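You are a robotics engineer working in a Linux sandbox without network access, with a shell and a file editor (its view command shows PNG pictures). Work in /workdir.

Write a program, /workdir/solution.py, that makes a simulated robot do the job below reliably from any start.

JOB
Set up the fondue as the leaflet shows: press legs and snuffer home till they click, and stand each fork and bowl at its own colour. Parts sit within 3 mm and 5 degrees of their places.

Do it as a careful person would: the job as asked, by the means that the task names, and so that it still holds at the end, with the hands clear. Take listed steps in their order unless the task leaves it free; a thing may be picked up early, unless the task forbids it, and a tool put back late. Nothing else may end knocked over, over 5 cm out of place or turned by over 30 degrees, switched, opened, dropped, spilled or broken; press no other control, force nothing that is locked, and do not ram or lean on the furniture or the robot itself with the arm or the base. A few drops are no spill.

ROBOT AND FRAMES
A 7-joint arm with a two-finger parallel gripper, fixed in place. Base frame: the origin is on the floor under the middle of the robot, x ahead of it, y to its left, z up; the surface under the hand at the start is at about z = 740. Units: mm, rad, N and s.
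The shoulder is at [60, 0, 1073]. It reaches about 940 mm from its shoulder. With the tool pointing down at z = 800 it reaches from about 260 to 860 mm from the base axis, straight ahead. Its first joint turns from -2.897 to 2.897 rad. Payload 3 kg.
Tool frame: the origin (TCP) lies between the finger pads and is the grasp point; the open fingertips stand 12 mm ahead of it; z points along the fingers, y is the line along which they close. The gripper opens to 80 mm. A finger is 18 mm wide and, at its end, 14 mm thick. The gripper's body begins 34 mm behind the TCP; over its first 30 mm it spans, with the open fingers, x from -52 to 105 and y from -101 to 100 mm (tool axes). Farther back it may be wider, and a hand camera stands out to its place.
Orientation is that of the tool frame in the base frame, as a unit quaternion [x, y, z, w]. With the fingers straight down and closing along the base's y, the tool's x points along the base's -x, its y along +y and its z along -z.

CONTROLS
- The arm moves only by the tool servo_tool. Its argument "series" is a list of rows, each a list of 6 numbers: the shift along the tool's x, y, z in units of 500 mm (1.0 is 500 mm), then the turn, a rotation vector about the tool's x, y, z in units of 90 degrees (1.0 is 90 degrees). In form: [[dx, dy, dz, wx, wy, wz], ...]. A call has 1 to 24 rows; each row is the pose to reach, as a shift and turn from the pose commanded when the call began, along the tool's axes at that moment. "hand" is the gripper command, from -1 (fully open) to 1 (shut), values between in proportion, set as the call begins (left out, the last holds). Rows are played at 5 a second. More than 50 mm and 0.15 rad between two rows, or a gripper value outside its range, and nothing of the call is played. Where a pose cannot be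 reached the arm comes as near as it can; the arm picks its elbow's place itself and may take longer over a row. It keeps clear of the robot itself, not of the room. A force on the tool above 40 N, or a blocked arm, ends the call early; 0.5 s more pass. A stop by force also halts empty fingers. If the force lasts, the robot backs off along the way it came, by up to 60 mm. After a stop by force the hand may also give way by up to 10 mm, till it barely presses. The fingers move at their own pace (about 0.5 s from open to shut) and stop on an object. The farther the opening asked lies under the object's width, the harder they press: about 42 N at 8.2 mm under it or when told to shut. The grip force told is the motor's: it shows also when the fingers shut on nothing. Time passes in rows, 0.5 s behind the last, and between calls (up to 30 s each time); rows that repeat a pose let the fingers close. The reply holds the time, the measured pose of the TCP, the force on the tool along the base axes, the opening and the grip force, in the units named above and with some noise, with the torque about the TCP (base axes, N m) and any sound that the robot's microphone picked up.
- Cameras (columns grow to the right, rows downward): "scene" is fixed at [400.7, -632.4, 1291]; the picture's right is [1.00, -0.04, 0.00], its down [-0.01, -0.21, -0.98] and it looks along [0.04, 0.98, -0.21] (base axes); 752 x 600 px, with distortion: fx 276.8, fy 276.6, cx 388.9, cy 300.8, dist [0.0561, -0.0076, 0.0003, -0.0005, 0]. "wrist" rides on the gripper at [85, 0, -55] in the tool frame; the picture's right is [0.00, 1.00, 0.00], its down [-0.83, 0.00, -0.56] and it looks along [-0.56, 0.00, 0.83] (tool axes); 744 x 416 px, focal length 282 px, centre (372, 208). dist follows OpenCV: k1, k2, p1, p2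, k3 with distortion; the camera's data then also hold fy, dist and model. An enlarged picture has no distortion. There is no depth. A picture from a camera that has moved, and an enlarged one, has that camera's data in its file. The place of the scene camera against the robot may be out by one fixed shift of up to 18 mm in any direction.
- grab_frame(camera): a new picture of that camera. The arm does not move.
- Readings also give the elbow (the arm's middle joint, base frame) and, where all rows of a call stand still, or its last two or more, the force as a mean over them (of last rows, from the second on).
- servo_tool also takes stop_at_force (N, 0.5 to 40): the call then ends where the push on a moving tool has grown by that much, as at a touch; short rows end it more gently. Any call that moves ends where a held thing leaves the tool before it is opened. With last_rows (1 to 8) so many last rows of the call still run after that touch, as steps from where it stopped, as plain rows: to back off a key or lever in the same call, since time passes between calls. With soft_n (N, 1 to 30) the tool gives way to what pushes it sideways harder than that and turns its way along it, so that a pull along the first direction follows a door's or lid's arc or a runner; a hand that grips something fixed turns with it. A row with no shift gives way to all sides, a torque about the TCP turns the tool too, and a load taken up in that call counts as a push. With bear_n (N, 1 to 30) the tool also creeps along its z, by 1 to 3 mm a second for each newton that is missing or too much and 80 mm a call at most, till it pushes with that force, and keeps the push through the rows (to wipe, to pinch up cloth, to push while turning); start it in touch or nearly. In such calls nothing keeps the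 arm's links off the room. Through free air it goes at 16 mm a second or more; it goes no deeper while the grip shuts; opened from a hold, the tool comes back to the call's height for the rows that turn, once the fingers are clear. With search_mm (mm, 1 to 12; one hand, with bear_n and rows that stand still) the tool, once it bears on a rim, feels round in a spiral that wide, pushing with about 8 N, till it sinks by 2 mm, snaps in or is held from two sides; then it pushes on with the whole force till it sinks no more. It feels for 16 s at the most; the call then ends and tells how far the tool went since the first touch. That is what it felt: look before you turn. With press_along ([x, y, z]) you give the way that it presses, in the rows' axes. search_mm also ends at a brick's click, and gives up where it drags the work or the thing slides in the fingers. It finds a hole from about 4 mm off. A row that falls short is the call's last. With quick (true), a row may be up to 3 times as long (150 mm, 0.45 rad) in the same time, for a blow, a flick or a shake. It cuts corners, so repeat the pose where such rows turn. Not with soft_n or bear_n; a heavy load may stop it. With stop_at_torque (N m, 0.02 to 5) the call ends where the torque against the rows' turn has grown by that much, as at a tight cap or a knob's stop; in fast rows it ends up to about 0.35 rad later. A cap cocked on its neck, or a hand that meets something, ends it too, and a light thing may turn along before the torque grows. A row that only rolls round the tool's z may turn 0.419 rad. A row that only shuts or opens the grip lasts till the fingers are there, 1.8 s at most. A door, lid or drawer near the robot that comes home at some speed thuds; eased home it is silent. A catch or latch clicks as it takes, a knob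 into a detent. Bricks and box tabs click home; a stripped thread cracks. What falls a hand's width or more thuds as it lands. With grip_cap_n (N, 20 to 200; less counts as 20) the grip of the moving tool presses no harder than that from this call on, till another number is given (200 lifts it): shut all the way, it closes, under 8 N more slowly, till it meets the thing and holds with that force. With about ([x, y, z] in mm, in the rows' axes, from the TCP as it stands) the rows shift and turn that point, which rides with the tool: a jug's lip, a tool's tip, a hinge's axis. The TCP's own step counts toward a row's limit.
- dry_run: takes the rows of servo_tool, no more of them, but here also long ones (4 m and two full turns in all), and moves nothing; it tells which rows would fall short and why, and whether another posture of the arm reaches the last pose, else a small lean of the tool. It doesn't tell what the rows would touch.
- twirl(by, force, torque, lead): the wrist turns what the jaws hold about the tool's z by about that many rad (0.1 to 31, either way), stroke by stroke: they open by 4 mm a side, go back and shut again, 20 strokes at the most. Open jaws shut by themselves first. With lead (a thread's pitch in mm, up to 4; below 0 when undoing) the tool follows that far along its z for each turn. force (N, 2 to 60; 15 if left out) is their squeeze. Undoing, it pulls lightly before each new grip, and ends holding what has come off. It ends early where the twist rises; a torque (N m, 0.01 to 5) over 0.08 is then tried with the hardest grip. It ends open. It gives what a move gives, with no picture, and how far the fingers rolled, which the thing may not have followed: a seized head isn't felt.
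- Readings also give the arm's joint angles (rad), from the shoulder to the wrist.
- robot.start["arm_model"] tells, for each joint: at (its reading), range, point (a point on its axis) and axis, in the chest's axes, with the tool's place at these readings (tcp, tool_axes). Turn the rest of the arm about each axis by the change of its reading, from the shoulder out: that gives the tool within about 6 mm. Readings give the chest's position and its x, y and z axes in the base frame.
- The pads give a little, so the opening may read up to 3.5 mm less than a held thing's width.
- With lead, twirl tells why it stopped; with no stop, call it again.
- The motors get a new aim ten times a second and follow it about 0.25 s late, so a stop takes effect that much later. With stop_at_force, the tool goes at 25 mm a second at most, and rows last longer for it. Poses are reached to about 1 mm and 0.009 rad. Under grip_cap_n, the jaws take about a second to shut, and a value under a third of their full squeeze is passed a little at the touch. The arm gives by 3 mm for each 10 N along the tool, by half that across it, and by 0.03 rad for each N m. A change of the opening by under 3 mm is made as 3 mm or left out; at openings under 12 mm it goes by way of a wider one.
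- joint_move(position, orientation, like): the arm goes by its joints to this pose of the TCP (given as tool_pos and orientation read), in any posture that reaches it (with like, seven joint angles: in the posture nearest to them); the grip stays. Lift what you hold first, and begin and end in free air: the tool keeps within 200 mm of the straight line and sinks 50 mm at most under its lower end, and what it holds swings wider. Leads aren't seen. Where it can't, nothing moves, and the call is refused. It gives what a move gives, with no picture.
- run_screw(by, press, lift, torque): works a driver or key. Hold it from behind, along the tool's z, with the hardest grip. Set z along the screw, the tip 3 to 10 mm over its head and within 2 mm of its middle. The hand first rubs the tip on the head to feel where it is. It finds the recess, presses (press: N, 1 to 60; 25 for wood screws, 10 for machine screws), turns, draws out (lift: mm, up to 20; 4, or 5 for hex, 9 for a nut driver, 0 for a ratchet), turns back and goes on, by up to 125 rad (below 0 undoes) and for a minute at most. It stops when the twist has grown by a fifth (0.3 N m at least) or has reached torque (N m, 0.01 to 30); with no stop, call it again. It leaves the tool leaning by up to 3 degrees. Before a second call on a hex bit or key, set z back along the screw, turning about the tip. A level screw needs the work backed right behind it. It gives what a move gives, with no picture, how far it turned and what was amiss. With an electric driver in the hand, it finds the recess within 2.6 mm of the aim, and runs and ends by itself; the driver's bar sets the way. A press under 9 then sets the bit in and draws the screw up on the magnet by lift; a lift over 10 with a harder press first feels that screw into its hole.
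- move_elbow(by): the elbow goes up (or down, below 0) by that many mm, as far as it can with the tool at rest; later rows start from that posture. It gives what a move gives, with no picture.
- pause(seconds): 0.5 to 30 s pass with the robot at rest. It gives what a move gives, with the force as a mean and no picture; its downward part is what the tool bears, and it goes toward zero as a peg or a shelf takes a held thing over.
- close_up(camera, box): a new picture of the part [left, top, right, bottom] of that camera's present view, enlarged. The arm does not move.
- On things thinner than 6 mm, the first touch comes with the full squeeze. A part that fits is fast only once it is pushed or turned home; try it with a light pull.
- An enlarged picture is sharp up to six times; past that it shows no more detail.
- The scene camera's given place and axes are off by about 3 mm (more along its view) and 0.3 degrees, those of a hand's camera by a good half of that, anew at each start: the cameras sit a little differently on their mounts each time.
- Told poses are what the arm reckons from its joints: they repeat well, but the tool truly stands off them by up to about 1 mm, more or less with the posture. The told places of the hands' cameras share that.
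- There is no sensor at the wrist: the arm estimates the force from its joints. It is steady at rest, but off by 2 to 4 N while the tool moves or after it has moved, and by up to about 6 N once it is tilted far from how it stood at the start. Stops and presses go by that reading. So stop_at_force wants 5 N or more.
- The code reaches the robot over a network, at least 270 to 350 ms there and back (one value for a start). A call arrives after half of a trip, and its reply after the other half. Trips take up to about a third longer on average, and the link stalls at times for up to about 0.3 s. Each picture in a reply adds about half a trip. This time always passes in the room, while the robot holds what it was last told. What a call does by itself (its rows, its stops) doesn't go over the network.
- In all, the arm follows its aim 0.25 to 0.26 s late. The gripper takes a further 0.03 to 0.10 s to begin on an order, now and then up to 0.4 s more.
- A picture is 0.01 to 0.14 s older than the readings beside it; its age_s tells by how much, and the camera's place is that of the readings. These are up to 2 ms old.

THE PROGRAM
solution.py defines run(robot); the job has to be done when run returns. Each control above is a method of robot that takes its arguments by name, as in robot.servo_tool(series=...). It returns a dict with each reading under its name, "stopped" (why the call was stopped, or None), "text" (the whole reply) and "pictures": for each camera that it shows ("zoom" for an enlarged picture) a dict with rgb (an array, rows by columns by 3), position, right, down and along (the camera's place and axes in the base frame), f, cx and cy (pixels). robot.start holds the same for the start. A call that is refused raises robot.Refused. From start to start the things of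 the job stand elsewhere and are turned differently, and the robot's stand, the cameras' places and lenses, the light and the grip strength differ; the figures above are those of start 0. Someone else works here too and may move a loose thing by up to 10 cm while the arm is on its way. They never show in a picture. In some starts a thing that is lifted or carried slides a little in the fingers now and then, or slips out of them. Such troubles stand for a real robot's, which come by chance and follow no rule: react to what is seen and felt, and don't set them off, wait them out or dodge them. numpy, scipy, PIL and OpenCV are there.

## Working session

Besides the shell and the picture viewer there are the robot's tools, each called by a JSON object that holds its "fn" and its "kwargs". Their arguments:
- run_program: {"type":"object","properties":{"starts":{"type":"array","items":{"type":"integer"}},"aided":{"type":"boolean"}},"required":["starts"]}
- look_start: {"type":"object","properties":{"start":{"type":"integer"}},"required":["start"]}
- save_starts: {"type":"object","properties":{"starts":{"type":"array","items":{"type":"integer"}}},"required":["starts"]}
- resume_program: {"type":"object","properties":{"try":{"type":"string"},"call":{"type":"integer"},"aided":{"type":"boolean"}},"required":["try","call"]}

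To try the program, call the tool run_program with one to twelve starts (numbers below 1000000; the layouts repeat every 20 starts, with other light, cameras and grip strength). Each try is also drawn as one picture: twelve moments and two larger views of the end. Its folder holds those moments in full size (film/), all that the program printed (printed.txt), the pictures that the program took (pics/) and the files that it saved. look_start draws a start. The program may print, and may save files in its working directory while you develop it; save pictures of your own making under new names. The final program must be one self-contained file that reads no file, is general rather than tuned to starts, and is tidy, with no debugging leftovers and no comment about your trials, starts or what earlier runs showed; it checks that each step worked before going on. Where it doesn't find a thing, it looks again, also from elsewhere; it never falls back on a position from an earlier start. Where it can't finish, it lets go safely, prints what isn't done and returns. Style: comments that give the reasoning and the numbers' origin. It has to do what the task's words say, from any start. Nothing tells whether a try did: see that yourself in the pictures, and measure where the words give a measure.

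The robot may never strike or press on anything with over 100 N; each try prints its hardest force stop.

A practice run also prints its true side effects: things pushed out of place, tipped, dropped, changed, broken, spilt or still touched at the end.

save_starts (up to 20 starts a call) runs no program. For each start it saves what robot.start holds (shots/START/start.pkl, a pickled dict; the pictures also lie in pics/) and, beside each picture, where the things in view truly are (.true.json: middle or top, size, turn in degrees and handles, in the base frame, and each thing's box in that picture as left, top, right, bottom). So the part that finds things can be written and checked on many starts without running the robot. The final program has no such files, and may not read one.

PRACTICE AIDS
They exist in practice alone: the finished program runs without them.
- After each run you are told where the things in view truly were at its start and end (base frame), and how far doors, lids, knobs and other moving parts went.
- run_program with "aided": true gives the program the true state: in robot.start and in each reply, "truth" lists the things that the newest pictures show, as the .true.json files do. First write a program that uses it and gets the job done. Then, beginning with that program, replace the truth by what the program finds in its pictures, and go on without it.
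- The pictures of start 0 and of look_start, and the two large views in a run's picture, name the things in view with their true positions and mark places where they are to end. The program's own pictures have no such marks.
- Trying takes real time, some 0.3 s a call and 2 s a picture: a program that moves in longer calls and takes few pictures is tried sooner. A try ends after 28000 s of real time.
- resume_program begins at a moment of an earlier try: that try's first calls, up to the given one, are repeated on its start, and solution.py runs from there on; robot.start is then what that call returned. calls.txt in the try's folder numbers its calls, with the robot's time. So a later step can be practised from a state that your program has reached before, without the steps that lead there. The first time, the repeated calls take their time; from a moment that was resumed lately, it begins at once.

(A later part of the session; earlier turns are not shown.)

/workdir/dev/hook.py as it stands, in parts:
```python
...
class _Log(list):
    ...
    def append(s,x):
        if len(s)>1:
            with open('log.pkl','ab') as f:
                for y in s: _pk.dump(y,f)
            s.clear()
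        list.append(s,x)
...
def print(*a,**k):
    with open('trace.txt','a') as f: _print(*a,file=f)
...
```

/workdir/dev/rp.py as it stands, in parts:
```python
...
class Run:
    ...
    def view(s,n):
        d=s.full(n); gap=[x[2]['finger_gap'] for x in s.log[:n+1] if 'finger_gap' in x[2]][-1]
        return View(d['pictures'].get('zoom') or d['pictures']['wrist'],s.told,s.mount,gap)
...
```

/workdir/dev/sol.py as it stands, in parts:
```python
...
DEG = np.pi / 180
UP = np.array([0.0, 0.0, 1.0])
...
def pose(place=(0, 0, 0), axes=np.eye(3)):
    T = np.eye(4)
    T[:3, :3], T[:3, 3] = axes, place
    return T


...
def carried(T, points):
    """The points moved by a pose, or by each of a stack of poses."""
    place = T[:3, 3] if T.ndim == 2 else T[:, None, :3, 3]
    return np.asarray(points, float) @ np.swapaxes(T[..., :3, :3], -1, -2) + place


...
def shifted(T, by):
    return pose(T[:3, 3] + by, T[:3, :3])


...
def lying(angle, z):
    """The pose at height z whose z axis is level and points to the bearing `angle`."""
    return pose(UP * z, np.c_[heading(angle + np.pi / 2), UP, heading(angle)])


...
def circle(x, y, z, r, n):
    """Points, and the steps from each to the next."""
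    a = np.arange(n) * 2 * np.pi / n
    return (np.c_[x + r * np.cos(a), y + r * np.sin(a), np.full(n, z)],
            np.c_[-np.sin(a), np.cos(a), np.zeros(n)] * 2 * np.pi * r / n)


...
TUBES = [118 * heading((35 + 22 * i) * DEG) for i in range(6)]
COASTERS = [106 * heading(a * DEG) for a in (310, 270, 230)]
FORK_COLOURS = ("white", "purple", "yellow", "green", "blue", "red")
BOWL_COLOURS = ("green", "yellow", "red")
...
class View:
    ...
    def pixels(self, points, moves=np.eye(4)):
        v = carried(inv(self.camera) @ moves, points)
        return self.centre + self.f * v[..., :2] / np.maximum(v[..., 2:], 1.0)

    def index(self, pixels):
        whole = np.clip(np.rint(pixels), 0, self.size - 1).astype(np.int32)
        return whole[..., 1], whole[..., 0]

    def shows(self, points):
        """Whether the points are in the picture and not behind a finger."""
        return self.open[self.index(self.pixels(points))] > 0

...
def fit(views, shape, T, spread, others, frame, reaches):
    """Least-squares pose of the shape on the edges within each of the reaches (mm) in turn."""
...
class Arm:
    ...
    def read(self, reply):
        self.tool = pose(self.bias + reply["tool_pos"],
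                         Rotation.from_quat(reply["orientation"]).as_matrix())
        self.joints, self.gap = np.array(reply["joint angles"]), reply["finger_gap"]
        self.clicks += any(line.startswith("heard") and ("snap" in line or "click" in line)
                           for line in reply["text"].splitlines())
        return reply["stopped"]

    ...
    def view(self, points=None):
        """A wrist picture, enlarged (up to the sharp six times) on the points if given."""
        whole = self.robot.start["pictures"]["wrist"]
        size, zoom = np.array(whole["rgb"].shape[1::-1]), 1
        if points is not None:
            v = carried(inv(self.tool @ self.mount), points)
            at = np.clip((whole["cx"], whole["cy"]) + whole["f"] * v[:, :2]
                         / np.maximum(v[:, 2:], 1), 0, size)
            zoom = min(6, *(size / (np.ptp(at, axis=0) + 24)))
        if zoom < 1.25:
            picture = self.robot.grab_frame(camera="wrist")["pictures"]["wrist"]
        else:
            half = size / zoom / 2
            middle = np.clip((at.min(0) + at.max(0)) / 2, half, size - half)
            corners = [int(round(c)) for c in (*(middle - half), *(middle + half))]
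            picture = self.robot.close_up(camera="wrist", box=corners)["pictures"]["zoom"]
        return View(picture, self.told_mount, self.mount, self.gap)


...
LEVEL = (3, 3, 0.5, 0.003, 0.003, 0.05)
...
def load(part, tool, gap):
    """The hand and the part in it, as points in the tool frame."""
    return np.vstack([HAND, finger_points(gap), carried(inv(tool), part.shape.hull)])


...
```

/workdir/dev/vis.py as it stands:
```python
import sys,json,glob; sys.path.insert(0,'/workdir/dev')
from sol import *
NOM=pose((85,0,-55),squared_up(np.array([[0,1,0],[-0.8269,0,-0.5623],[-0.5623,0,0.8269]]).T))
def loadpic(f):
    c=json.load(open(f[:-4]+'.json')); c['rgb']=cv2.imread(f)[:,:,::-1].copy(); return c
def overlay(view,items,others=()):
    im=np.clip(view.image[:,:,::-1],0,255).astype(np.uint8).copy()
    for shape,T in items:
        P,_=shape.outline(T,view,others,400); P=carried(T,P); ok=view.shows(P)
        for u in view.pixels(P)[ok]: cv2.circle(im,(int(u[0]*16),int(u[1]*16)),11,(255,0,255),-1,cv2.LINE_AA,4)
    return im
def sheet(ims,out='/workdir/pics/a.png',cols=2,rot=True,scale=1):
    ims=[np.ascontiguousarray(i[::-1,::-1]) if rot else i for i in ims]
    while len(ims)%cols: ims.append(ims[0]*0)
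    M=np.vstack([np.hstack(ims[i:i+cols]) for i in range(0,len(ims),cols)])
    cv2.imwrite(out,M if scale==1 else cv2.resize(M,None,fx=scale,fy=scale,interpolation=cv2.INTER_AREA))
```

```bash
cd /workdir; cat > /tmp/m.py <<'E'
import cv2,numpy as np,sys
fs=[('43',126),('47',130),('55',136),('24',165),('24',172),('24',198)]
ims=[cv2.resize(cv2.imread(f'/workdir/runs/030_start{s}/ov{n:03d}.jpg'),(744,416)) for s,n in fs]
cv2.imwrite('/tmp/m.png',np.vstack([np.hstack(ims[i:i+2]) for i in (0,2,4)]))
E
python3 /tmp/m.py; sed -n 1,335p src/a_shapes.py | sed -n 95,335p
```

```text
def lying(angle, z):
    """The pose at height z whose z axis is level and points to the bearing `angle`."""
    return pose(UP * z, np.c_[heading(angle + np.pi / 2), UP, heading(angle)])


def upright(T):
    """The pose turned by the least angle that makes its z axis vertical."""
    return pose(T[:3, 3], turn(unit(np.cross(T[:3, 2], UP)) * lean(T)) @ T[:3, :3])


def apart(A, B):
    """Distance and angle between two poses."""
    return norm(A[:3, 3] - B[:3, 3]), norm(turn_vector(A[:3, :3].T @ B[:3, :3]))


def subdivided(way, mm, rad):
    """The poses after way[0] along straight moves through way, at most mm and rad apart."""
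    out = []
    for A, B in zip(way, way[1:]):
        move, roll = B[:3, 3] - A[:3, 3], turn_vector(A[:3, :3].T @ B[:3, :3])
        n = max(1, int(np.ceil(max(norm(move) / mm, norm(roll) / rad))))
        out += [pose(A[:3, 3] + move * i / n, A[:3, :3] @ turn(roll * i / n))
                for i in range(1, n + 1)]
    return out


def tool_pose(place, facing, tilt=0.0):
    """The tool with its camera looking towards the bearing `facing`, and the fingers tilted that
    way from straight down. A positive tilt thus brings the camera low, a negative one high."""
    z = heading(facing) * np.sin(tilt) - UP * np.cos(tilt)
    x = -heading(facing) * np.cos(tilt) - UP * np.sin(tilt)
    return pose(place, np.c_[x, np.cross(z, x), z])


# ---------------------------------------------------------------------------------------------
# The set's parts. All sizes were triangulated from enlarged pictures (to about 0.2 mm). A part's
# origin is the middle of its foot and its z points up, as it stands in the finished set.
# ---------------------------------------------------------------------------------------------

def circle(x, y, z, r, n):
    """Points, and the steps from each to the next."""
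    a = np.arange(n) * 2 * np.pi / n
    return (np.c_[x + r * np.cos(a), y + r * np.sin(a), np.full(n, z)],
            np.c_[-np.sin(a), np.cos(a), np.zeros(n)] * 2 * np.pi * r / n)


def segment(a, b, step=0.7):
    a, b = np.array(a, float), np.array(b, float)
    n = int(np.ceil(norm(b - a) / step))
    return a + (b - a) * ((np.arange(n) + 0.5) / n)[:, None], np.tile((b - a) / n, (n, 1))


def convex_chunks(x, y, z0, z1, r, bore):
    """The corners of convex pieces of a cylinder: sectors of a wide ring, else short lengths."""
    if bore > 20:
        corners = np.array([circle(x, y, z, radius, 24)[0] for z in (z0, z1)
                            for radius in (bore, r)])
        return [corners[:, [i - 1, i]].reshape(-1, 3) for i in range(24)]
    cuts = [circle(x, y, z, r, 24)[0] for z in np.linspace(z0, z1, 2 + int((z1 - z0) / 25))]
    return [np.vstack(pair) for pair in zip(cuts, cuts[1:])]


class Shape:
    """solids: cylinders (x, y, z0, z1, radius, bore), which hide and are in the way;
    sides: those stretches (x, y, z0, z1, radius) whose flanks show as two straight edges;
    rims: circles (x, y, z, radius) and lines: pairs of points that show as edges;
    paint: (colour, points) that tell the part from others of its size;
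    halo: points beside the paint, from which it stands out."""

    def __init__(self, solids, rims, sides=(), lines=(), paint=None, halo=()):
        self.solids, self.sides, self.halo = np.array(solids, float), sides, halo
        self.colour, self.spots = (paint[0], np.array(paint[1], float)) if paint else (None, None)
        self.pale = 0.75  # what a match counts without its paint, which glare or shade may hide
        edges = [circle(*rim, int(9 * rim[3])) for rim in rims]
        edges += [segment(*line) for line in lines]
        self.points, self.steps = (np.vstack(e) for e in zip(*edges))
        self.height = self.solids[:, 3].max()
        self.middle = UP * self.height / 2
        self.probe = self.spots[0] if paint else self.middle  # the point that searches go by
        self.hull = np.vstack([circle(x, y, z, r, int(np.clip(r / 2, 6, 36)))[0]
                               for x, y, z0, z1, r, _ in self.solids
                               for z in np.linspace(z0, z1, 2 + int((z1 - z0) / 12))])
        self.chunks = [chunk for solid in self.solids for chunk in convex_chunks(*solid)]

    def sought(self):
        """The shape for a search, in which only its paint tells it from others."""
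        shape = copy(self)
        shape.pale = 0.3
        return shape

    def holds(self, points, slack):
        """Which points (part frame) lie within one of the solids, each grown by slack."""
        x, y, z0, z1, r, bore = self.solids.T[:, :, None]
        out = np.hypot(points[:, 0] - x, points[:, 1] - y)
        return ((abs(2 * points[:, 2] - z0 - z1) < z1 - z0 + 2 * slack)
                & (out < r + slack) & (out > bore - slack)).any(0)

    def hides(self, points, eye, slack):
        """Which points (part frame) lie behind one of the solids, each shrunk by slack."""
        x, y, z0, z1, r, bore = self.solids.T[:, :, None]
        ray = eye - points
        rise = np.where(abs(ray[:, 2]) < 1e-6, 1e-6, ray[:, 2])
        a, b = (z0 + slack - points[:, 2]) / rise, (z1 - slack - points[:, 2]) / rise
        t0, t1 = np.maximum(np.minimum(a, b), 0), np.minimum(np.maximum(a, b), 1)
        px, py = points[:, 0] - x, points[:, 1] - y
        nearest = -(px * ray[:, 0] + py * ray[:, 1]) / (ray[:, 0] ** 2 + ray[:, 1] ** 2 + 1e-9)
        d0, d1, least = (np.hypot(px + t * ray[:, 0], py + t * ray[:, 1])
                         for t in (t0, t1, np.clip(nearest, t0, t1)))
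        return ((t0 < t1) & (least < r - slack) & (np.maximum(d0, d1) > bore + slack)).any(0)

    def outline(self, T, view, others=(), most=1500):
        """Points and directions (part frame) of the edges that the view sees of the part at T,
        evenly spread over the picture and 2 pixels apart at the least."""
        eye = carried(inv(T), view.eye)
        edges = [(self.points, self.steps)]
        for x, y, z0, z1, r in self.sides:
            to_eye = eye[:2] - (x, y)
            if norm(to_eye) > 1.5 * r:
                for side in (-1, 1):
                    at = r * heading(bearing(to_eye) + side * np.arccos(r / norm(to_eye)))
                    edges.append(segment(at + (x, y, z0), at + (x, y, z1)))
        points, steps = (np.vstack(e) for e in zip(*edges))
        rays = points - eye
        along = np.cumsum(view.f * norm(np.cross(steps, rays), axis=1) / (rays ** 2).sum(1))
        keep = np.unique(along // max(2, along[-1] / most), return_index=True)[1]
        points, steps = points[keep], steps[keep]
        seen = ~self.hides(points, eye, 0.45) & in_sight(carried(T, points), view.eye, others)
        return points[seen], steps[seen]


def in_sight(points, eye, things):
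    """Which points lie behind none of the things."""
    seen = np.ones(len(points), bool)
    for thing in things:
        into = inv(thing.pose)
        seen &= ~thing.shape.hides(carried(into, points), carried(into, eye), -0.8)
    return seen


# The table's height as the task gives it. Above it: the faces that things stand on, the trays'
# rims, and the tallest of the trays' fittings (the legs' cups).
TABLE = 740.0
TRAY, RAILS, DECK, RIMS, CLUTTER = 4.0, 12.0, 20.0, 15.0, 30.0

# Places on the board. Its y points to the fork tubes, its x along the pot's handles.
SOCKETS = [62 * heading(a * DEG) for a in (135, 45, 225, 315)]
TUBES = [118 * heading((35 + 22 * i) * DEG) for i in range(6)]
COASTERS = [106 * heading(a * DEG) for a in (310, 270, 230)]
FORK_COLOURS = ("white", "purple", "yellow", "green", "blue", "red")
BOWL_COLOURS = ("green", "yellow", "red")

BOARD = Shape(
    solids=[(0, 0, 0, DECK, 140, -9)]
    + [(x, y, DECK, 29, 11.1, 4.6) for x, y, _ in SOCKETS]
    + [(x, y, DECK, 26, 32.1, 30.3) for x, y, _ in [(0, 0, 0), *COASTERS]]
    + [(x, y, DECK, 75, 8.5, 6.0) for x, y, _ in TUBES],
    rims=[(x, y, 28.9, r) for x, y, _ in SOCKETS for r in (11.1, 4.65)]
    + [(x, y, 25.8, r) for x, y, _ in [(0, 0, 0), *COASTERS] for r in (32.1, 30.3)]
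    + [(x, y, 75, r) for x, y, _ in TUBES for r in (8.5, 6.0)],
    sides=[(x, y, 25, 73, 8.5) for x, y, _ in TUBES])
BOARD_EDGE = Shape(solids=[(0, 0, 0, DECK, 140, -9)], rims=[(0, 0, DECK, 139.5), (0, 0, 26, 31.2)])

BURNER = Shape(
    solids=[(0, 0, 0, 26, 28, -9), (0, 0, 26, 34, 23.5, -9), (0, 0, 34, 35, 22.5, -9)],
    rims=[(0, 0, 35, 20), (0, 0, 34.9, 22.5), (0, 0, 25.9, 28), (0, 0, 0.3, 27.8)],
    sides=[(0, 0, 3, 25, 28)],
    paint=("blue", [(0, 0, 35), *circle(0, 0, 35, 14, 8)[0]]))

SNUFFER = Shape(
    solids=[(0, 0, 0, 12, 28, -9), (0, 0, 12, 26, 8, -9), (0, 0, 26, 27, 7, -9)],
    rims=[(0, 0, 11.9, 28), (0, 0, 0, 28), (0, 0, 26.9, 7)],
    sides=[(0, 0, 1, 11, 28), (0, 0, 13, 25, 8)],
    paint=("dark", [(0, 0, 27), *circle(0, 0, 12, 20, 8)[0]]))

LEG = Shape(
    solids=[(0, 0, 0, 8, 3.5, -9), (0, 0, 8, 76, 6.5, -9), (0, 0, 76, 84, 3.5, -9)],
    rims=[(0, 0, 84, 2.7), (0, 0, 75.6, 6.3), (0, 0, 8.2, 6.4), (0, 0, 0.5, 3.1)],
    sides=[(0, 0, 1, 8, 3.5), (0, 0, 9, 75, 6.5), (0, 0, 76.5, 83, 3.5)])
CUP = Shape(solids=[(0, 0, 0, 25.5, 14, 7)], rims=[(0, 0, 25.5, 14)])
LEG_IN_CUP = Shape(
    solids=[*CUP.solids, *LEG.solids],
    rims=[(0, 0, 84, 2.5), (0, 0, 75.6, 6.3), (0, 0, 25.5, 13.8), (0, 0, 25.5, 7.6), (0, 0, 0, 14)],
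    sides=[(0, 0, 2, 24, 13.8), (0, 0, 27, 75, 6.5), (0, 0, 76.5, 83, 3.5)])

RING = Shape(
    solids=[(0, 0, 0, 9, 73, 51)],
    rims=[(0, 0, 8.9, 73), (0, 0, 8.9, 52.5), (0, 0, 0, 73), (0, 0, 0, 51)]
    + [(x, y, 8.9, 4.1) for x, y, _ in SOCKETS] * 2,
    paint=("dark", circle(0, 0, 9, 63, 12)[0]))

POT = Shape(
    solids=[(0, 0, 0, 6, 50, -9), (0, 0, 6, 9, 62.6, -9), (0, 0, 9, 75, 66, 62.6)]
    + [(x, y, 58, 63, 11, -9) for x in (-77, 77) for y in (-8, 8)],
    rims=[(0, 0, 75, 66), (0, 0, 75, 62.6)],
    lines=[((88 * x, -18, z), (88 * x, 18, z)) for x in (-1, 1) for z in (58, 63)]
    + [((67 * x, y, z), (88 * x, y, z)) for x in (-1, 1) for y in (-18, 18) for z in (58, 63)])


def bowl_shape(colour):
    return Shape(solids=[(0, 0, 1.5, 36, 28, -9)], sides=[(0, 0, 3, 34, 28)],
                 rims=[(0, 0, 36, 28), (0, 0, 35.9, 24.9), (0, 0, 0, 26)],
                 paint=(colour, [(0, 0, 32), *circle(0, 0, 32, 15, 6)[0],
                                 *circle(0, 0, 36, 26.5, 12)[0]]))


def fork_shape(colour, lies=False):
    """The origin is between the tines' points; the tines spread along x. The halo tells a fork
    that lies flat from a tray's rim."""
    halo = [(x * s, 0, z) for s in (-1, 1) for x, z in (
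        (6, 118), (6, 123), (10, 145), (10, 165), (10, 185), (2, 217), (2, 220))]
    return Shape(
        solids=[(0, 0, 0, 130, 2.15, -9), (0, 0, 130, 210, 6, -9)],
        rims=[(0, 0, 210, 4.6), (0, 0, 208.6, 6), (0, 0, 131.4, 6)],
        sides=[(0, 0, 32, 128, 2.15), (0, 0, 132, 170, 6), (0, 0, 170, 208, 6)],
        lines=[((3.0 * s, 0, 0), (3.5 * s, 0, 22)) for s in (-1, 1)],
        paint=(colour, [(0, 0, z) for z in (170, 138, 149, 160, 180, 191, 202)]),
        halo=halo if lies else ())


# The hand's camera looks along a held fork, whose near end fills the picture. But the far end
# says where the tines are, so its edges are counted several times.
HELD_FORK = Shape(
    solids=fork_shape("white").solids,
    rims=[(0, 0, 210, 4.6), (0, 0, 208.6, 6)] + [(0, 0, 131.4, 6)] * 3,
    sides=[(0, 0, 32, 128, 2.15)] * 2)


class Thing:
    """A shape and where it is believed to be (None while that isn't known)."""

    def __init__(self, name, shape, T=None):
        self.name, self.shape, self.pose = name, shape, T

    @property
    def middle(self):
        return carried(self.pose, self.shape.middle)

    @property
    def hull(self):
        return carried(self.pose, self.shape.hull)
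```

View /tmp/m.png

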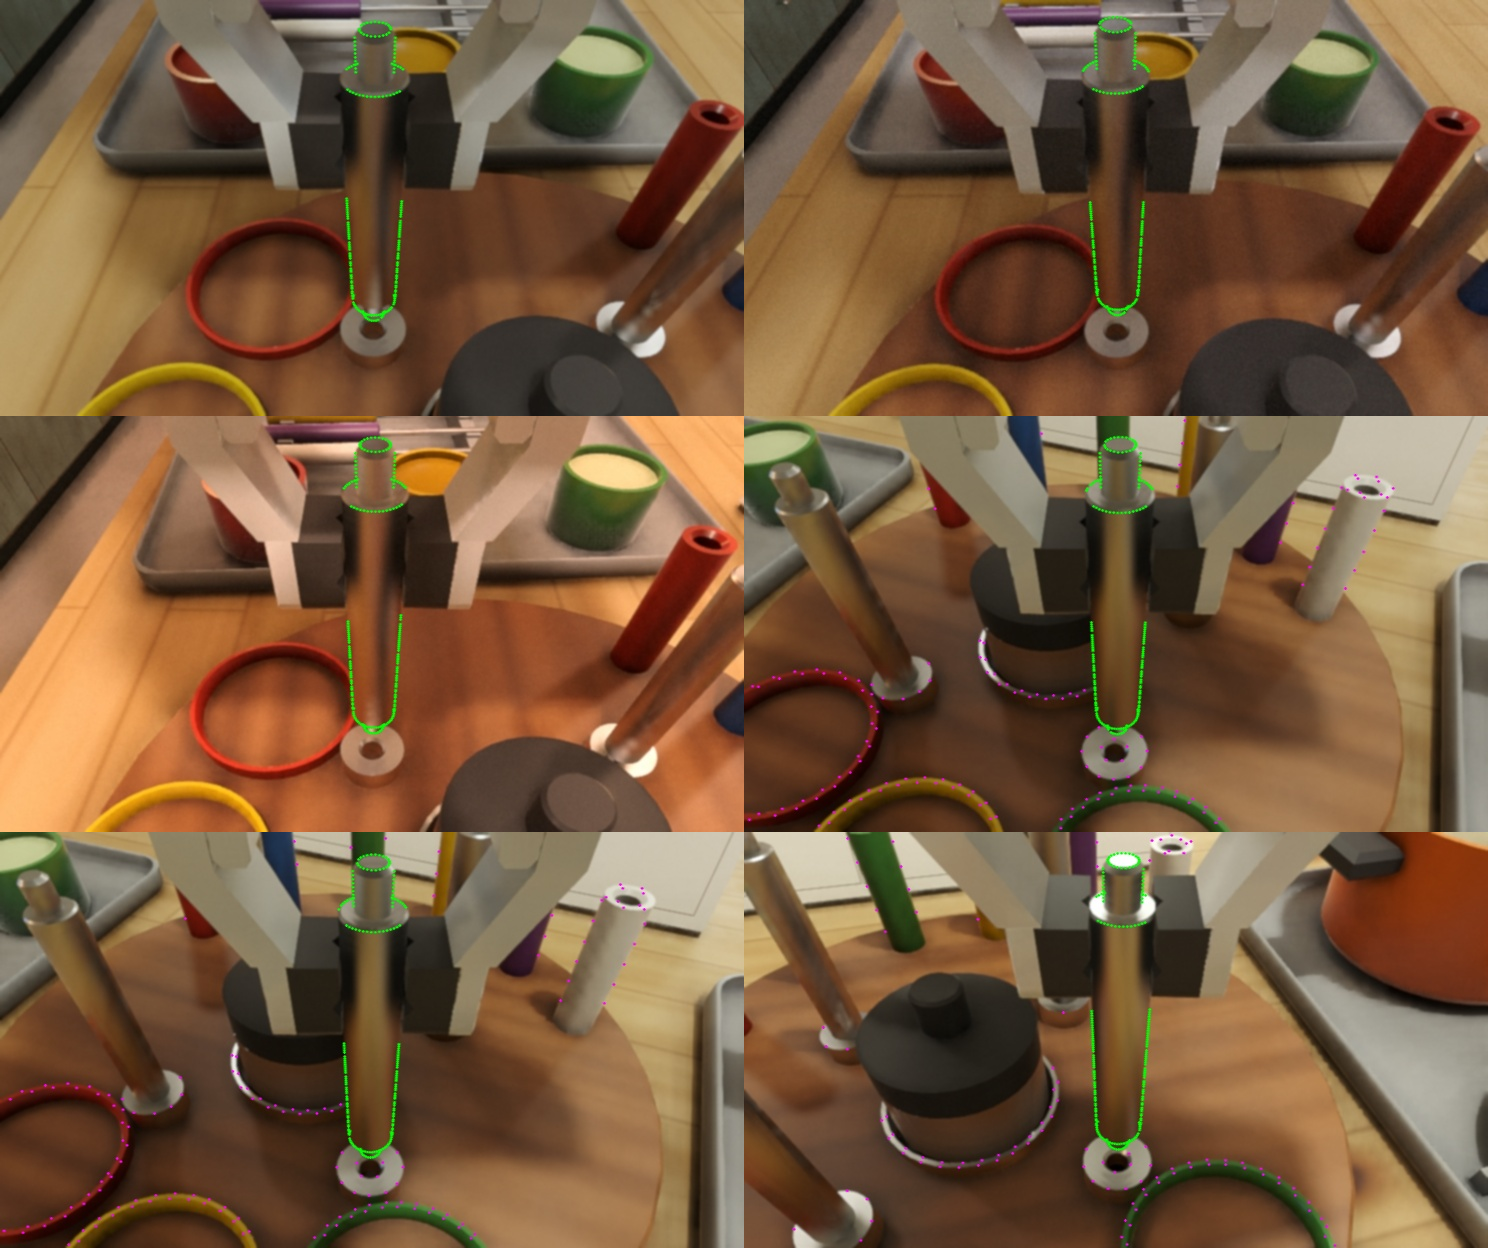

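```bash
cd /workdir; tr() { awk -F'[][ ]' -v a=$2 -v b=$3 '$2>=a && $2<=b' runs/030_start$1/trace.txt | cut -c1-200; echo; }; tr 55 14 20 | grep -v "leg \|ring\|pot\|snuff\|burner" | head -50; tr 55 227 362 | grep -v "see board\|jump\|aligned\|at seat\|STOP\|put off\|took\|held" | head -70
```

```text
[16 43s]    cand red bowl v16 4.5s (-215.0 -108.6 4.1 lean 0.1 yaw 0) 0.91 | (-215.0 -108.5 4.2 lean 0.1 yaw 0) 0.91 | (-214.9 -108.6 4.0 lean 0.1 yaw -1) 0.91
[16 45s]    cand yellow bowl v16 2.5s (-221.0 -8.8 4.2 lean 0.1 yaw -0) 0.91 | (-221.1 -8.8 4.3 lean 0.1 yaw -0) 0.91
[16 48s]    cand green bowl v16 3.0s (-227.9 90.0 3.6 lean 0.1 yaw 6) 0.83 | (-373.5 -70.9 3.9 lean 0.0 yaw -2) 0.15
[16 56s]    cand red fork v16 8.0s (-443.2 83.4 24.6 lean 90.0 yaw 3) 0.74 | (-443.3 83.4 24.1 lean 90.0 yaw 3) 0.72 | (-319.0 91.1 24.5 lean 89.9 yaw 4) 0.44
[16 63s]    cand blue fork v16 6.8s (-412.2 85.3 24.3 lean 89.9 yaw 4) 0.27 | (-370.4 82.5 23.5 lean 90.0 yaw -9) 0.22 | (-413.4 27.9 24.0 lean 90.1 yaw 5) 0.21
[16 71s]    cand green fork v16 7.4s (-381.0 87.1 25.3 lean 90.1 yaw 4) 0.64 | (-381.0 87.1 24.0 lean 89.7 yaw 4) 0.64 | (-381.1 87.1 24.3 lean 89.8 yaw 4) 0.63
[16 78s]    cand yellow fork v16 7.1s (-350.0 89.2 23.8 lean 90.0 yaw 3) 0.74 | (-349.9 89.1 23.4 lean 89.8 yaw 3) 0.73 | (-350.0 89.2 24.0 lean 89.9 yaw 3) 0.73
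[16 86s]    cand purple fork v16 8.2s (-319.1 91.2 25.1 lean 90.0 yaw 4) 0.61 | (-318.7 91.0 23.4 lean 89.8 yaw 3) 0.59 | (-318.6 91.1 24.1 lean 89.9 yaw 3) 0.59
[16 104s]    cand white fork v16 17.7s (-287.9 93.1 24.5 lean 90.0 yaw 3) 0.63 | (-186.0 25.7 24.3 lean 90.1 yaw 2) 0.50 | (-187.4 40.5 23.3 lean 90.0 yaw -1) 0.46
[17 119s]    cand blue fork v17 7.8s (-363.5 87.1 24.6 lean 90.1 yaw -13) 0.30 | (-411.9 84.8 23.4 lean 89.8 yaw 3) 0.26 | (-411.9 84.8 23.9 lean 89.9 yaw 3) 0.26
[17 127s]    cand green fork v17 7.8s (-381.1 86.6 23.5 lean 89.9 yaw 3) 0.63 | (-381.0 86.6 24.2 lean 90.1 yaw 3) 0.62 | (-324.2 86.3 23.9 lean 89.9 yaw -15) 0.29
[17 134s]    cand purple fork v17 7.1s (-319.9 90.4 24.3 lean 90.1 yaw 4) 0.63 | (-320.6 90.4 24.7 lean 90.0 yaw 4) 0.61 | (-263.0 91.0 23.8 lean 90.0 yaw -15) 0.37
[17 143s]    cand white fork v17 8.4s (-468.4 102.9 24.0 lean 90.0 yaw 4) 0.65 | (-305.3 151.4 24.7 lean 90.2 yaw -0) 0.46 | (-471.4 151.3 23.8 lean 90.0 yaw 2) 0.40
[18 147s]    cand blue fork v18 0.2s 
[19 148s]    cand blue fork v19 0.3s 

[227 747s]    see pot v227 (0.3 -0.9 100.1 lean 0.1 yaw -0) score 0.84 moved [-0.5  0.4  0.5]
[227 747s]   SITS pot True off [-0.5  0.3  0.5]
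[227 747s] PLAN white fork (-468.0 101.4 23.9 lean 90.0 yaw 4) NONE 0.2s
[227 750s] PLAN purple fork (-319.6 89.2 24.2 lean 90.1 yaw 4) 3.4s cost 8.28 grip 0.25 pick (-308.3 -84.4 26.0 lean 159.9 yaw -86) end (62.4 99.7 261.0 lean 110.0 yaw -23) n 2
[232 762s]    see purple fork v232 (-319.3 89.5 22.8 lean 89.8 yaw 4) score 0.58 moved [ 0.4  0.1 -1.4]
[235 767s]    see purple fork v235 (-319.3 89.2 23.5 lean 89.9 yaw 4) score 0.57 moved [-0.2 -0.2  0.6]
[251 816s]    see purple fork v251 (62.3 99.0 20.2 lean 4.9 yaw 67) score 0.68 moved [-1.4  1.3  0.2]
[251 816s]   SITS purple fork True off [ 2.4 -6.9 -0.1]
[251 817s] PLAN yellow fork (-349.6 89.0 23.5 lean 90.0 yaw 3) 1.0s cost 7.71 grip 0.25 pick (-339.1 -84.6 25.6 lean 160.0 yaw -87) end (20.5 116.1 261.0 lean 110.0 yaw -8) n 2
[256 830s]    see yellow fork v256 (-350.3 88.1 23.5 lean 89.9 yaw 4) score 0.73 moved [-1.2 -0.2 -0. ]
[259 835s]    see yellow fork v259 (-350.2 88.1 23.7 lean 90.0 yaw 4) score 0.72 moved [ 0.1 -0.   0.2]
[278 885s]    see yellow fork v278 (19.9 116.5 20.1 lean 6.1 yaw 82) score 0.71 moved [-1.4  2.3  0.1]
[278 885s]   SITS yellow fork True off [ 5.5 -6.4 -0.5]
[278 886s] PLAN green fork (-380.5 86.6 23.0 lean 89.9 yaw 3) 0.9s cost 2.43 grip 0.25 pick (-370.3 -87.1 25.2 lean 158.8 yaw -84) end (-24.5 116.1 261.0 lean 110.0 yaw -8) n 2
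[283 897s]    see green fork v283 (-381.1 86.8 22.2 lean 89.8 yaw 4) score 0.67 moved [-0.3  0.6 -0.8]
[286 903s]    see green fork v286 (-381.2 86.2 22.6 lean 89.7 yaw 4) score 0.51 moved [-0.5 -0.4  0.4]
[301 947s]    see green fork v301 (-24.4 115.8 20.6 lean 4.9 yaw 74) score 0.71 moved [-1.4  1.3  0.6]
[301 947s]   SITS green fork True off [ 3.  -6.5  0.3]
[306 953s]    cand blue fork v306 0.1s 
[312 967s]    cand blue fork v312 0.1s 
[315 972s]    cand blue fork v315 0.1s 
[317 976s]    cand blue fork v317 1.9s 
[320 984s]    cand blue fork v320 1.6s 
[323 990s]    cand blue fork v323 0.7s (-412.0 83.9 23.2 lean 89.8 yaw 4) 0.26 | (-411.6 84.3 23.9 lean 90.0 yaw 4) 0.26 | (-411.8 84.2 23.7 lean 89.9 yaw 4) 0.25
[324 992s]    cand blue fork v324 0.7s (-408.6 84.5 24.6 lean 90.0 yaw 2) 0.50 | (-404.0 84.7 24.1 lean 90.0 yaw 1) 0.46 | (-380.0 84.1 24.1 lean 90.0 yaw -6) 0.25
[327 997s]    see blue fork v327 (-412.1 83.9 12.5 lean 86.7 yaw 4) score 0.65 moved [ -3.    2.  -12.1]
[327 998s]    see blue fork v327 (-411.5 84.5 23.9 lean 89.4 yaw 3) score 0.52 moved [-2.1  2.  -0.7]
[327 998s] PLAN blue fork (-412.1 83.9 12.5 lean 86.7 yaw 4) 0.6s cost 7.50 grip 0.25 pick (-401.1 -89.3 24.5 lean 163.0 yaw -88) end (-66.1 99.7 261.0 lean 110.0 yaw -23) n 2
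[330 1007s]    see blue fork v330 (-411.1 81.9 21.5 lean 88.2 yaw 3) score 0.46 moved [-0.6 -2.2  9. ]
[334 1013s]    see blue fork v334 (-411.7 84.4 23.8 lean 89.9 yaw 3) score 0.56 moved [1.3 2.2 2.4]
[350 1054s]    see blue fork v350 (-66.0 100.1 20.4 lean 5.1 yaw 74) score 0.70 moved [-0.5  2.   0.4]
[350 1054s]   SITS blue fork True off [ 4.4 -5.8 -0. ]
[350 1054s] PLAN red fork (-442.9 83.5 24.7 lean 90.0 yaw 3) NONE 0.2s
[354 1063s]    cand red fork v354 1.3s (-444.2 82.7 25.1 lean 90.0 yaw 4) 0.75 | (-444.3 82.7 24.4 lean 89.9 yaw 4) 0.74 | (-444.3 82.7 24.3 lean 89.9 yaw 4) 0.74
[357 1069s]    see red fork v357 (-444.9 82.3 14.6 lean 87.4 yaw 4) score 0.68 moved [ -0.7   0.2 -10.4]
[357 1069s]    see red fork v357 (-443.6 82.8 24.7 lean 90.1 yaw 3) score 0.61 moved [ 0.5 -0.4 -0.3]
[357 1069s] PLAN red fork (-444.9 82.3 14.6 lean 87.4 yaw 4) NONE 0.2s
[357 1070s] PLANR blue fork (-66.0 100.1 20.4 lean 5.1 yaw 74) 0.5s cost 0.62 (-48.8 95.7 220.6 lean 174.9 yaw 74)
[361 1075s]    see blue fork v361 (-67.0 99.8 20.4 lean 5.4 yaw 73) score 0.71 moved [-1.3  2.5  0.4]
```

```bash
cd /workdir; cat dev/t_survey.py; ls -d runs/02[6-9]* runs/030*| tr '\n' ' '; cat > /tmp/m.py <<'E'
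import cv2,numpy as np,sys
fs=[('55',16),('55',17),('55',324),('55',5)]
import glob
print(sorted(glob.glob('/workdir/runs/030_start55/ov0[01]*')))
ims=[cv2.resize(cv2.imread(f'/workdir/runs/030_start{s}/ov{n:03d}.jpg'),(744,416)) for s,n in fs[:3]]
ims.append(cv2.imread(sorted(glob.glob('/workdir/runs/030_start55/ov0[01]*'))[1]))
cv2.imwrite('/tmp/m.png',np.vstack([np.hstack(ims[i:i+2]) for i in (0,2)]))
E
python3 /tmp/m.py
```

```text
from rp import *
import re,sys
for d in sorted(glob.glob('/workdir/runs/%s*'%sys.argv[1])):
    r=Run(d); txt=open(d+'/trace.txt').read(); n=int(re.search(r'cand red bowl v(\d+)',txt)[1]); v=r.view(n); t=time.time(); out=[]
    for p in r.P[8:][::-1]:
        f=r.scene.candidates(v,p,carried(r.B,(-310,-20,30)),220,False)
        if f and f[0][1]>SURE: p.pose=f[0][0]
        out.append('%s %s'%(p.name[:3],'%.2f'%f[0][1]+('(%d,%d)'%tuple(carried(r.iB,f[0][0][:3,3])[:2]) if 'bowl' in p.name else '') if f else None))
    print(d[-7:],*out,'%.0fs'%(time.time()-t))
runs/026_start3 runs/027_start28 runs/027_start33 runs/028_start12 runs/028_start13 runs/028_start20 runs/028_start24 runs/028_start26 runs/028_start29 runs/028_start30 runs/028_start31 runs/028_start34 runs/028_start36 runs/029_start12 runs/030_start24 runs/030_start30 runs/030_start36 runs/030_start41 runs/030_start42 runs/030_start43 runs/030_start45 runs/030_start47 runs/030_start55 runs/030_start57 runs/030_start58 runs/030_start59 ['/workdir/runs/030_start55/ov001.jpg', '/workdir/runs/030_start55/ov004.jpg', '/workdir/runs/030_start55/ov007.jpg', '/workdir/runs/030_start55/ov010.jpg', '/workdir/runs/030_start55/ov013.jpg', '/workdir/runs/030_start55/ov016.jpg', '/workdir/runs/030_start55/ov017.jpg', '/workdir/runs/030_start55/ov018.jpg', '/workdir/runs/030_start55/ov019.jpg']
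```

View /tmp/m.png

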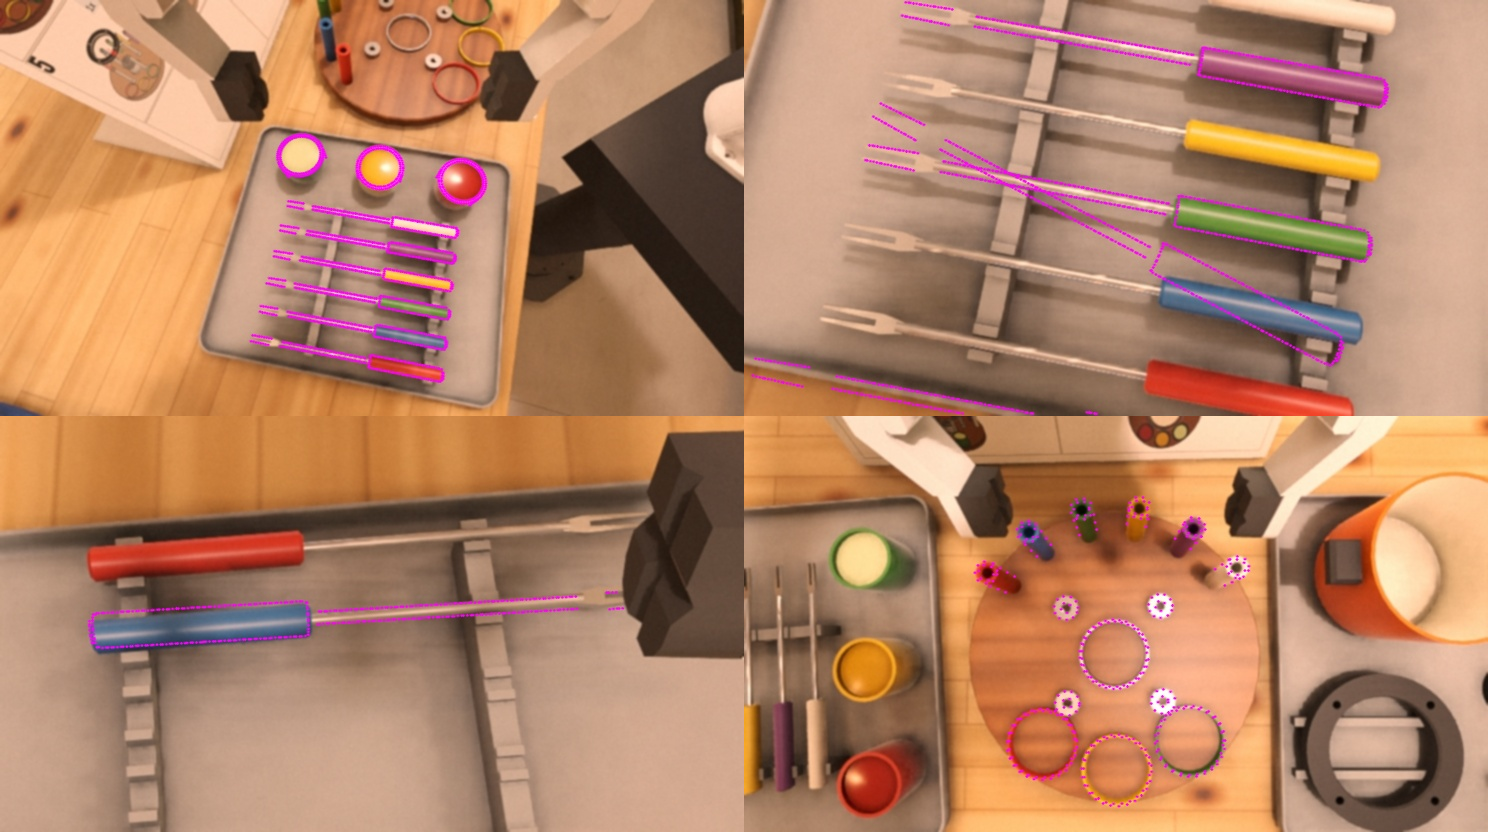

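```bash
cd /workdir; cat > /tmp/q.py <<'E'
from rp import *
import re,sys
res={}
for d in sorted(glob.glob('/workdir/runs/028*')+glob.glob('/workdir/runs/030*')+glob.glob('/workdir/runs/027*')):
    try: r=Run(d)
    except Exception as e: print(d,e); continue
    txt=open(d+'/trace.txt').read(); n=int(re.search(r'cand red bowl v(\d+)',txt)[1]); v=r.view(n)
    ns=[i for i in range(1,n) if r.log[i][0]=='grab_frame'][-4:]
    px=[]
    P=np.array([(s*x,y,4) for s in(-1,1) for x in range(185,400,8) for y in range(-140,130,8)],float)
    for i in ns:
        w=r.view(i); Q=carried(r.B,P); Q=Q[w.shows(Q)]; px.append(w.image[w.index(w.pixels(Q))])
    px=np.vstack(px)+1
    g=np.median(px/px.mean(1,keepdims=True),0)
    out=[]
    for p in r.P[8:]:
        ms=re.findall(r'see %s v\d+ \((\S+) (\S+) (\S+) lean (\S+) yaw (\S+)\) score (\S+)'%p.name,txt)
        ms=[m for m in ms if float(m[0])<-150]
        if not ms: continue
        m=ms[0]; x,y,z,_,yaw=map(float,m[:5])
        T=r.B@(shifted(lying((yaw-90)*DEG,z),(x,y,0)) if 'fork' in p.name else pose((x,y,z)))
        c=v.image[v.index(v.pixels(carried(T,p.shape.spots)))]
        for k,gain in (('raw',1),('wb',g)):
            h=cv2.cvtColor((c/gain/255).astype(np.float32)[None],cv2.COLOR_RGB2HSV)[0]
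            if 'red' in p.name: h[:,0]=(h[:,0]+180)%360-180
            res.setdefault((p.name,k),[]).append(np.median(h,0))
    print(d[-11:],len(px),g, np.median(px.mean(1)))
for k,v in res.items():
    v=np.array(v); print(k,len(v),'hue',np.percentile(v[:,0],[0,10,50,90,100]).round(),'sat',np.percentile(v[:,1],[0,10,50,90,100]),'val',np.percentile(v[:,2],[0,50,100]))
E
dev/x < /tmp/q.py
```

```text
027_start28 4489 [1.06 1.   0.93] 101.02774
027_start33 4528 [1.08 1.01 0.9 ] 86.86238
028_start12 4479 [1.05 0.99 0.95] 127.654686
028_start13 4541 [1.16 1.   0.84] 79.00974
028_start20 4512 [1.09 1.01 0.89] 90.644196
028_start24 4408 [1.09 1.02 0.88] 106.35285
028_start26 4455 [1.09 1.   0.91] 96.66665
028_start29 4601 [1.11 1.01 0.87] 99.83744
028_start30 4364 [1.07 0.99 0.93] 137.70258
028_start31 4447 [1.11 1.   0.88] 89.40975
028_start34 4515 [1.16 1.01 0.83] 93.774506
028_start36 4414 [1.12 1.   0.88] 92.45187
030_start24 4402 [1.09 1.02 0.88] 105.43053
030_start30 4365 [1.07 0.99 0.93] 137.63464
030_start36 4409 [1.12 0.99 0.88] 93.27079
030_start41 4441 [1.11 1.01 0.89] 78.13442
030_start42 4466 [1.03 1.02 0.94] 86.16068
030_start43 4456 [1.09 1.01 0.89] 87.36679
030_start45 4444 [1.13 0.99 0.87] 81.902626
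030_start47 4446 [1.11 0.99 0.89] 89.614426
030_start55 4473 [1.27 0.97 0.76] 115.099464
030_start57 4436 [1.09 1.01 0.89] 102.79978
030_start58 4460 [1.12 1.01 0.86] 81.94431
030_start59 4459 [1.1  1.   0.89] 108.0243
('white fork', 'raw') 24 hue [ 23.  31.  37.  55. 112.] sat [0.   0.03 0.12 0.18 0.34] val [0.47 0.82 1.  ]
('white fork', 'wb') 24 hue [201. 203. 211. 217. 223.] sat [0.04 0.06 0.09 0.11 0.12] val [0.41 0.81 1.06]
('purple fork', 'raw') 24 hue [293. 301. 311. 321. 342.] sat [0.26 0.29 0.37 0.43 0.44] val [0.41 0.5  0.78]
('purple fork', 'wb') 24 hue [266. 272. 279. 284. 285.] sat [0.32 0.33 0.39 0.44 0.45] val [0.43 0.53 0.81]
('yellow fork', 'raw') 24 hue [42. 44. 48. 50. 57.] sat [0.55 0.65 0.71 0.79 0.8 ] val [0.71 0.79 1.  ]
('yellow fork', 'wb') 24 hue [51. 52. 53. 56. 67.] sat [0.44 0.53 0.65 0.74 0.76] val [0.64 0.73 0.98]
('green fork', 'raw') 24 hue [ 74.  98. 102. 108. 113.] sat [0.3  0.37 0.44 0.5  0.52] val [0.44 0.53 0.84]
('green fork', 'wb') 24 hue [115. 116. 120. 128. 137.] sat [0.3  0.31 0.38 0.44 0.46] val [0.44 0.52 0.85]
('blue fork', 'raw') 24 hue [209. 211. 213. 216. 220.] sat [0.2  0.36 0.43 0.52 0.54] val [0.47 0.57 0.92]
('blue fork', 'wb') 24 hue [214. 214. 216. 217. 217.] sat [0.48 0.49 0.54 0.62 0.63] val [0.54 0.65 0.97]
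('red fork', 'raw') 24 hue [5. 6. 7. 8. 8.] sat [0.57 0.59 0.68 0.75 0.77] val [0.53 0.7  0.95]
('red fork', 'wb') 24 hue [2. 2. 3. 5. 6.] sat [0.47 0.5  0.6  0.67 0.71] val [0.51 0.62 0.89]
('green bowl', 'raw') 23 hue [ 57.  66.  84.  92. 104.] sat [0.22 0.28 0.32 0.36 0.41] val [0.45 0.54 0.71]
('green bowl', 'wb') 23 hue [ 89. 102. 107. 118. 124.] sat [0.21 0.21 0.24 0.27 0.28] val [0.45 0.54 0.72]
('yellow bowl', 'raw') 23 hue [38. 39. 43. 46. 53.] sat [0.19 0.27 0.42 0.55 0.6 ] val [0.58 0.79 0.99]
('yellow bowl', 'wb') 23 hue [ 47.  49.  51.  69. 177.] sat [0.17 0.18 0.29 0.41 0.48] val [0.53 0.73 0.97]
('red bowl', 'raw') 23 hue [ 2.  5.  8. 10. 12.] sat [0.35 0.37 0.44 0.53 0.55] val [0.48 0.67 0.95]
('red bowl', 'wb') 23 hue [-14.  -4.  -2.   0.   2.] sat [0.26 0.28 0.31 0.39 0.45] val [0.43 0.61 0.86]
```

```bash
cd /workdir; cat > /tmp/q.py <<'E'
from rp import *
import re,sys,pickle
res={}
for d in sorted(glob.glob('/workdir/runs/028*')+glob.glob('/workdir/runs/030*')+glob.glob('/workdir/runs/027*')):
    r=Run(d)
    txt=open(d+'/trace.txt').read(); n=int(re.search(r'cand red bowl v(\d+)',txt)[1]); v=r.view(n)
    ns=[i for i in range(1,n) if r.log[i][0]=='grab_frame'][-4:]
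    def samp(P,vs):
        px=[]
        for w in vs:
            Q=carried(r.B,P); Q=Q[w.shows(Q)]; px.append(w.image[w.index(w.pixels(Q))])
        return np.vstack(px)
    vs=[r.view(i) for i in ns]
    px=samp(np.array([(s*x,y,4) for s in(-1,1) for x in range(185,400,8) for y in range(-140,130,8)],float),vs)+1
    g=np.median(px/px.mean(1,keepdims=True),0)
    def add(k,c): res.setdefault(k,[]).append((d[-11:],c,g))
    add('board',samp(np.vstack([circle(0,0,20,rr,60)[0] for rr in (15,42,76)]),vs))
    add('table',samp(np.array([(x,y,0) for x in range(-600,-500,8) for y in range(-140,130,8)],float),[v]))
    add('tray',samp(np.array([(x,y,4) for x in range(-430,-270,8) for y in range(100,130,4)],float),[v]))
    for p in r.P:
        if not p.shape.colour: continue
        for m in re.findall(r'cand %s v(\d+) \S+ \((\S+) (\S+) (\S+) lean (\S+) yaw (\S+)\) (\S+)'%p.name,txt)[:2]+re.findall(r'see %s v(\d+) \((\S+) (\S+) (\S+) lean (\S+) yaw (\S+)\) score (\S+)'%p.name,txt)[:1]:
            k,x,y,z,_,yaw,sc=map(float,m)
            if abs(x)<150 or (sc<0.55 and not 'blue f' in p.name): continue
            w=r.view(int(k))
            T=r.B@(shifted(lying((yaw-90)*DEG,z),(x,y,0)) if 'fork' in p.name else pose((x,y,z)))
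            T=fit([w],p.packed,T,LEVEL,(),T,(1.5,0.8))
            Q=carried(T,p.shape.spots); Q=Q[w.shows(Q)]
            if len(Q)>4: add(p.name,w.image[w.index(w.pixels(Q))])
    for c,pl in zip(FORK_COLOURS,TUBES): add(c+' tube',samp(pl+np.vstack([circle(0,0,75,7.2,8)[0],np.outer((50,56,62),UP)]),vs))
    for c,pl in zip(BOWL_COLOURS,COASTERS): add(c+' coaster',samp(pl+circle(0,0,25,31.2,24)[0],vs))
pickle.dump(res,open('/tmp/cols.pkl','wb'))
E
dev/x < /tmp/q.py; cat > /tmp/q2.py <<'E'
import pickle,numpy as np,cv2
np.set_printoptions(precision=2,suppress=True,linewidth=200)
res=pickle.load(open('/tmp/cols.pkl','rb'))
for k,v in res.items():
    h=np.vstack([cv2.cvtColor((c/g/255).astype(np.float32)[None],cv2.COLOR_RGB2HSV)[0] for d,c,g in v if len(c)])
    if 'red' in k or k in('board','table'): h[:,0]=(h[:,0]+180)%360-180
    print('%-15s'%k,len(v),'hue',np.percentile(h[:,0],[2,10,50,90,98]).round(),'sat',np.percentile(h[:,1],[2,10,30,50,90,98]),'val',np.percentile(h[:,2],[2,10,50,90,98]))
E
python3 /tmp/q2.py
```

```text
board           24 hue [ 2. 17. 22. 26. 45.] sat [0.09 0.17 0.3  0.43 0.55 0.67] val [0.27 0.34 0.5  0.66 0.76]
table           24 hue [-135.   35.   37.   40.   41.] sat [0.41 0.44 0.47 0.49 0.54 0.57] val [0.27 0.43 0.52 0.78 0.83]
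tray            24 hue [210. 212. 216. 220. 222.] sat [0.06 0.07 0.08 0.09 0.12 0.13] val [0.46 0.52 0.6  0.8  0.85]
burner          54 hue [206. 209. 211. 213. 214.] sat [0.4  0.53 0.57 0.6  0.66 0.68] val [0.4  0.48 0.74 0.9  1.05]
snuffer         42 hue [  9.  23. 221. 317. 349.] sat [0.01 0.01 0.03 0.04 0.11 0.19] val [0.11 0.13 0.18 0.31 0.4 ]
ring            41 hue [  8.  21. 227. 295. 348.] sat [0.01 0.02 0.03 0.05 0.09 0.15] val [0.13 0.15 0.25 0.38 0.48]
white fork      48 hue [ 48.  60. 205. 216. 219.] sat [0.01 0.02 0.05 0.07 0.11 0.15] val [0.53 0.58 0.79 0.93 1.05]
purple fork     62 hue [267. 273. 280. 288. 294.] sat [0.27 0.31 0.35 0.37 0.45 0.47] val [0.3  0.36 0.53 0.72 0.79]
yellow fork     49 hue [46. 47. 52. 56. 63.] sat [0.46 0.55 0.61 0.64 0.73 0.79] val [0.52 0.56 0.7  0.83 0.94]
green fork      59 hue [112. 114. 120. 128. 134.] sat [0.26 0.29 0.34 0.36 0.42 0.46] val [0.31 0.36 0.53 0.66 0.82]
blue fork       59 hue [213. 214. 216. 217. 218.] sat [0.37 0.43 0.49 0.52 0.58 0.64] val [0.35 0.44 0.63 0.8  0.96]
red fork        49 hue [-3.  1.  4.  5.  6.] sat [0.37 0.46 0.53 0.56 0.67 0.72] val [0.47 0.51 0.61 0.8  0.91]
green bowl      45 hue [ 72.  85. 107. 121. 163.] sat [0.09 0.14 0.19 0.28 0.45 0.49] val [0.26 0.37 0.54 0.78 1.  ]
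yellow bowl     55 hue [ 40.  45.  51. 203. 218.] sat [0.03 0.11 0.33 0.59 0.82 0.89] val [0.4  0.54 0.71 0.93 1.03]
red bowl        49 hue [-133.  -43.    2.    5.    8.] sat [0.06 0.11 0.33 0.49 0.78 0.89] val [0.27 0.43 0.62 0.84 0.97]
white tube      24 hue [ 25.  33. 207. 216. 219.] sat [0.02 0.04 0.07 0.09 0.17 0.22] val [0.46 0.53 0.79 0.97 1.05]
purple tube     24 hue [273. 278. 287. 311. 322.] sat [0.18 0.26 0.36 0.42 0.5  0.52] val [0.19 0.23 0.47 0.62 0.71]
yellow tube     24 hue [41. 43. 51. 55. 58.] sat [0.37 0.62 0.69 0.72 0.96 0.98] val [0.4  0.46 0.66 0.8  0.93]
green tube      24 hue [ 80.  91. 105. 118. 128.] sat [0.12 0.19 0.42 0.46 0.63 0.67] val [0.18 0.22 0.41 0.59 0.75]
blue tube       24 hue [214. 215. 219. 224. 233.] sat [0.13 0.24 0.42 0.52 0.63 0.68] val [0.18 0.25 0.45 0.61 0.75]
red tube        24 hue [ 3.  4.  7. 11. 17.] sat [0.32 0.54 0.66 0.7  0.87 0.91] val [0.27 0.34 0.47 0.65 0.8 ]
green coaster   24 hue [ 88.  96. 109. 151. 210.] sat [0.09 0.13 0.2  0.3  0.44 0.48] val [0.33 0.38 0.5  0.72 0.91]
yellow coaster  24 hue [46. 48. 51. 54. 63.] sat [0.09 0.33 0.61 0.67 0.75 0.8 ] val [0.51 0.57 0.68 0.85 0.9 ]
red coaster     24 hue [ 3.  5.  7.  9. 13.] sat [0.42 0.61 0.67 0.69 0.75 0.78] val [0.31 0.36 0.51 0.66 0.76]
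```

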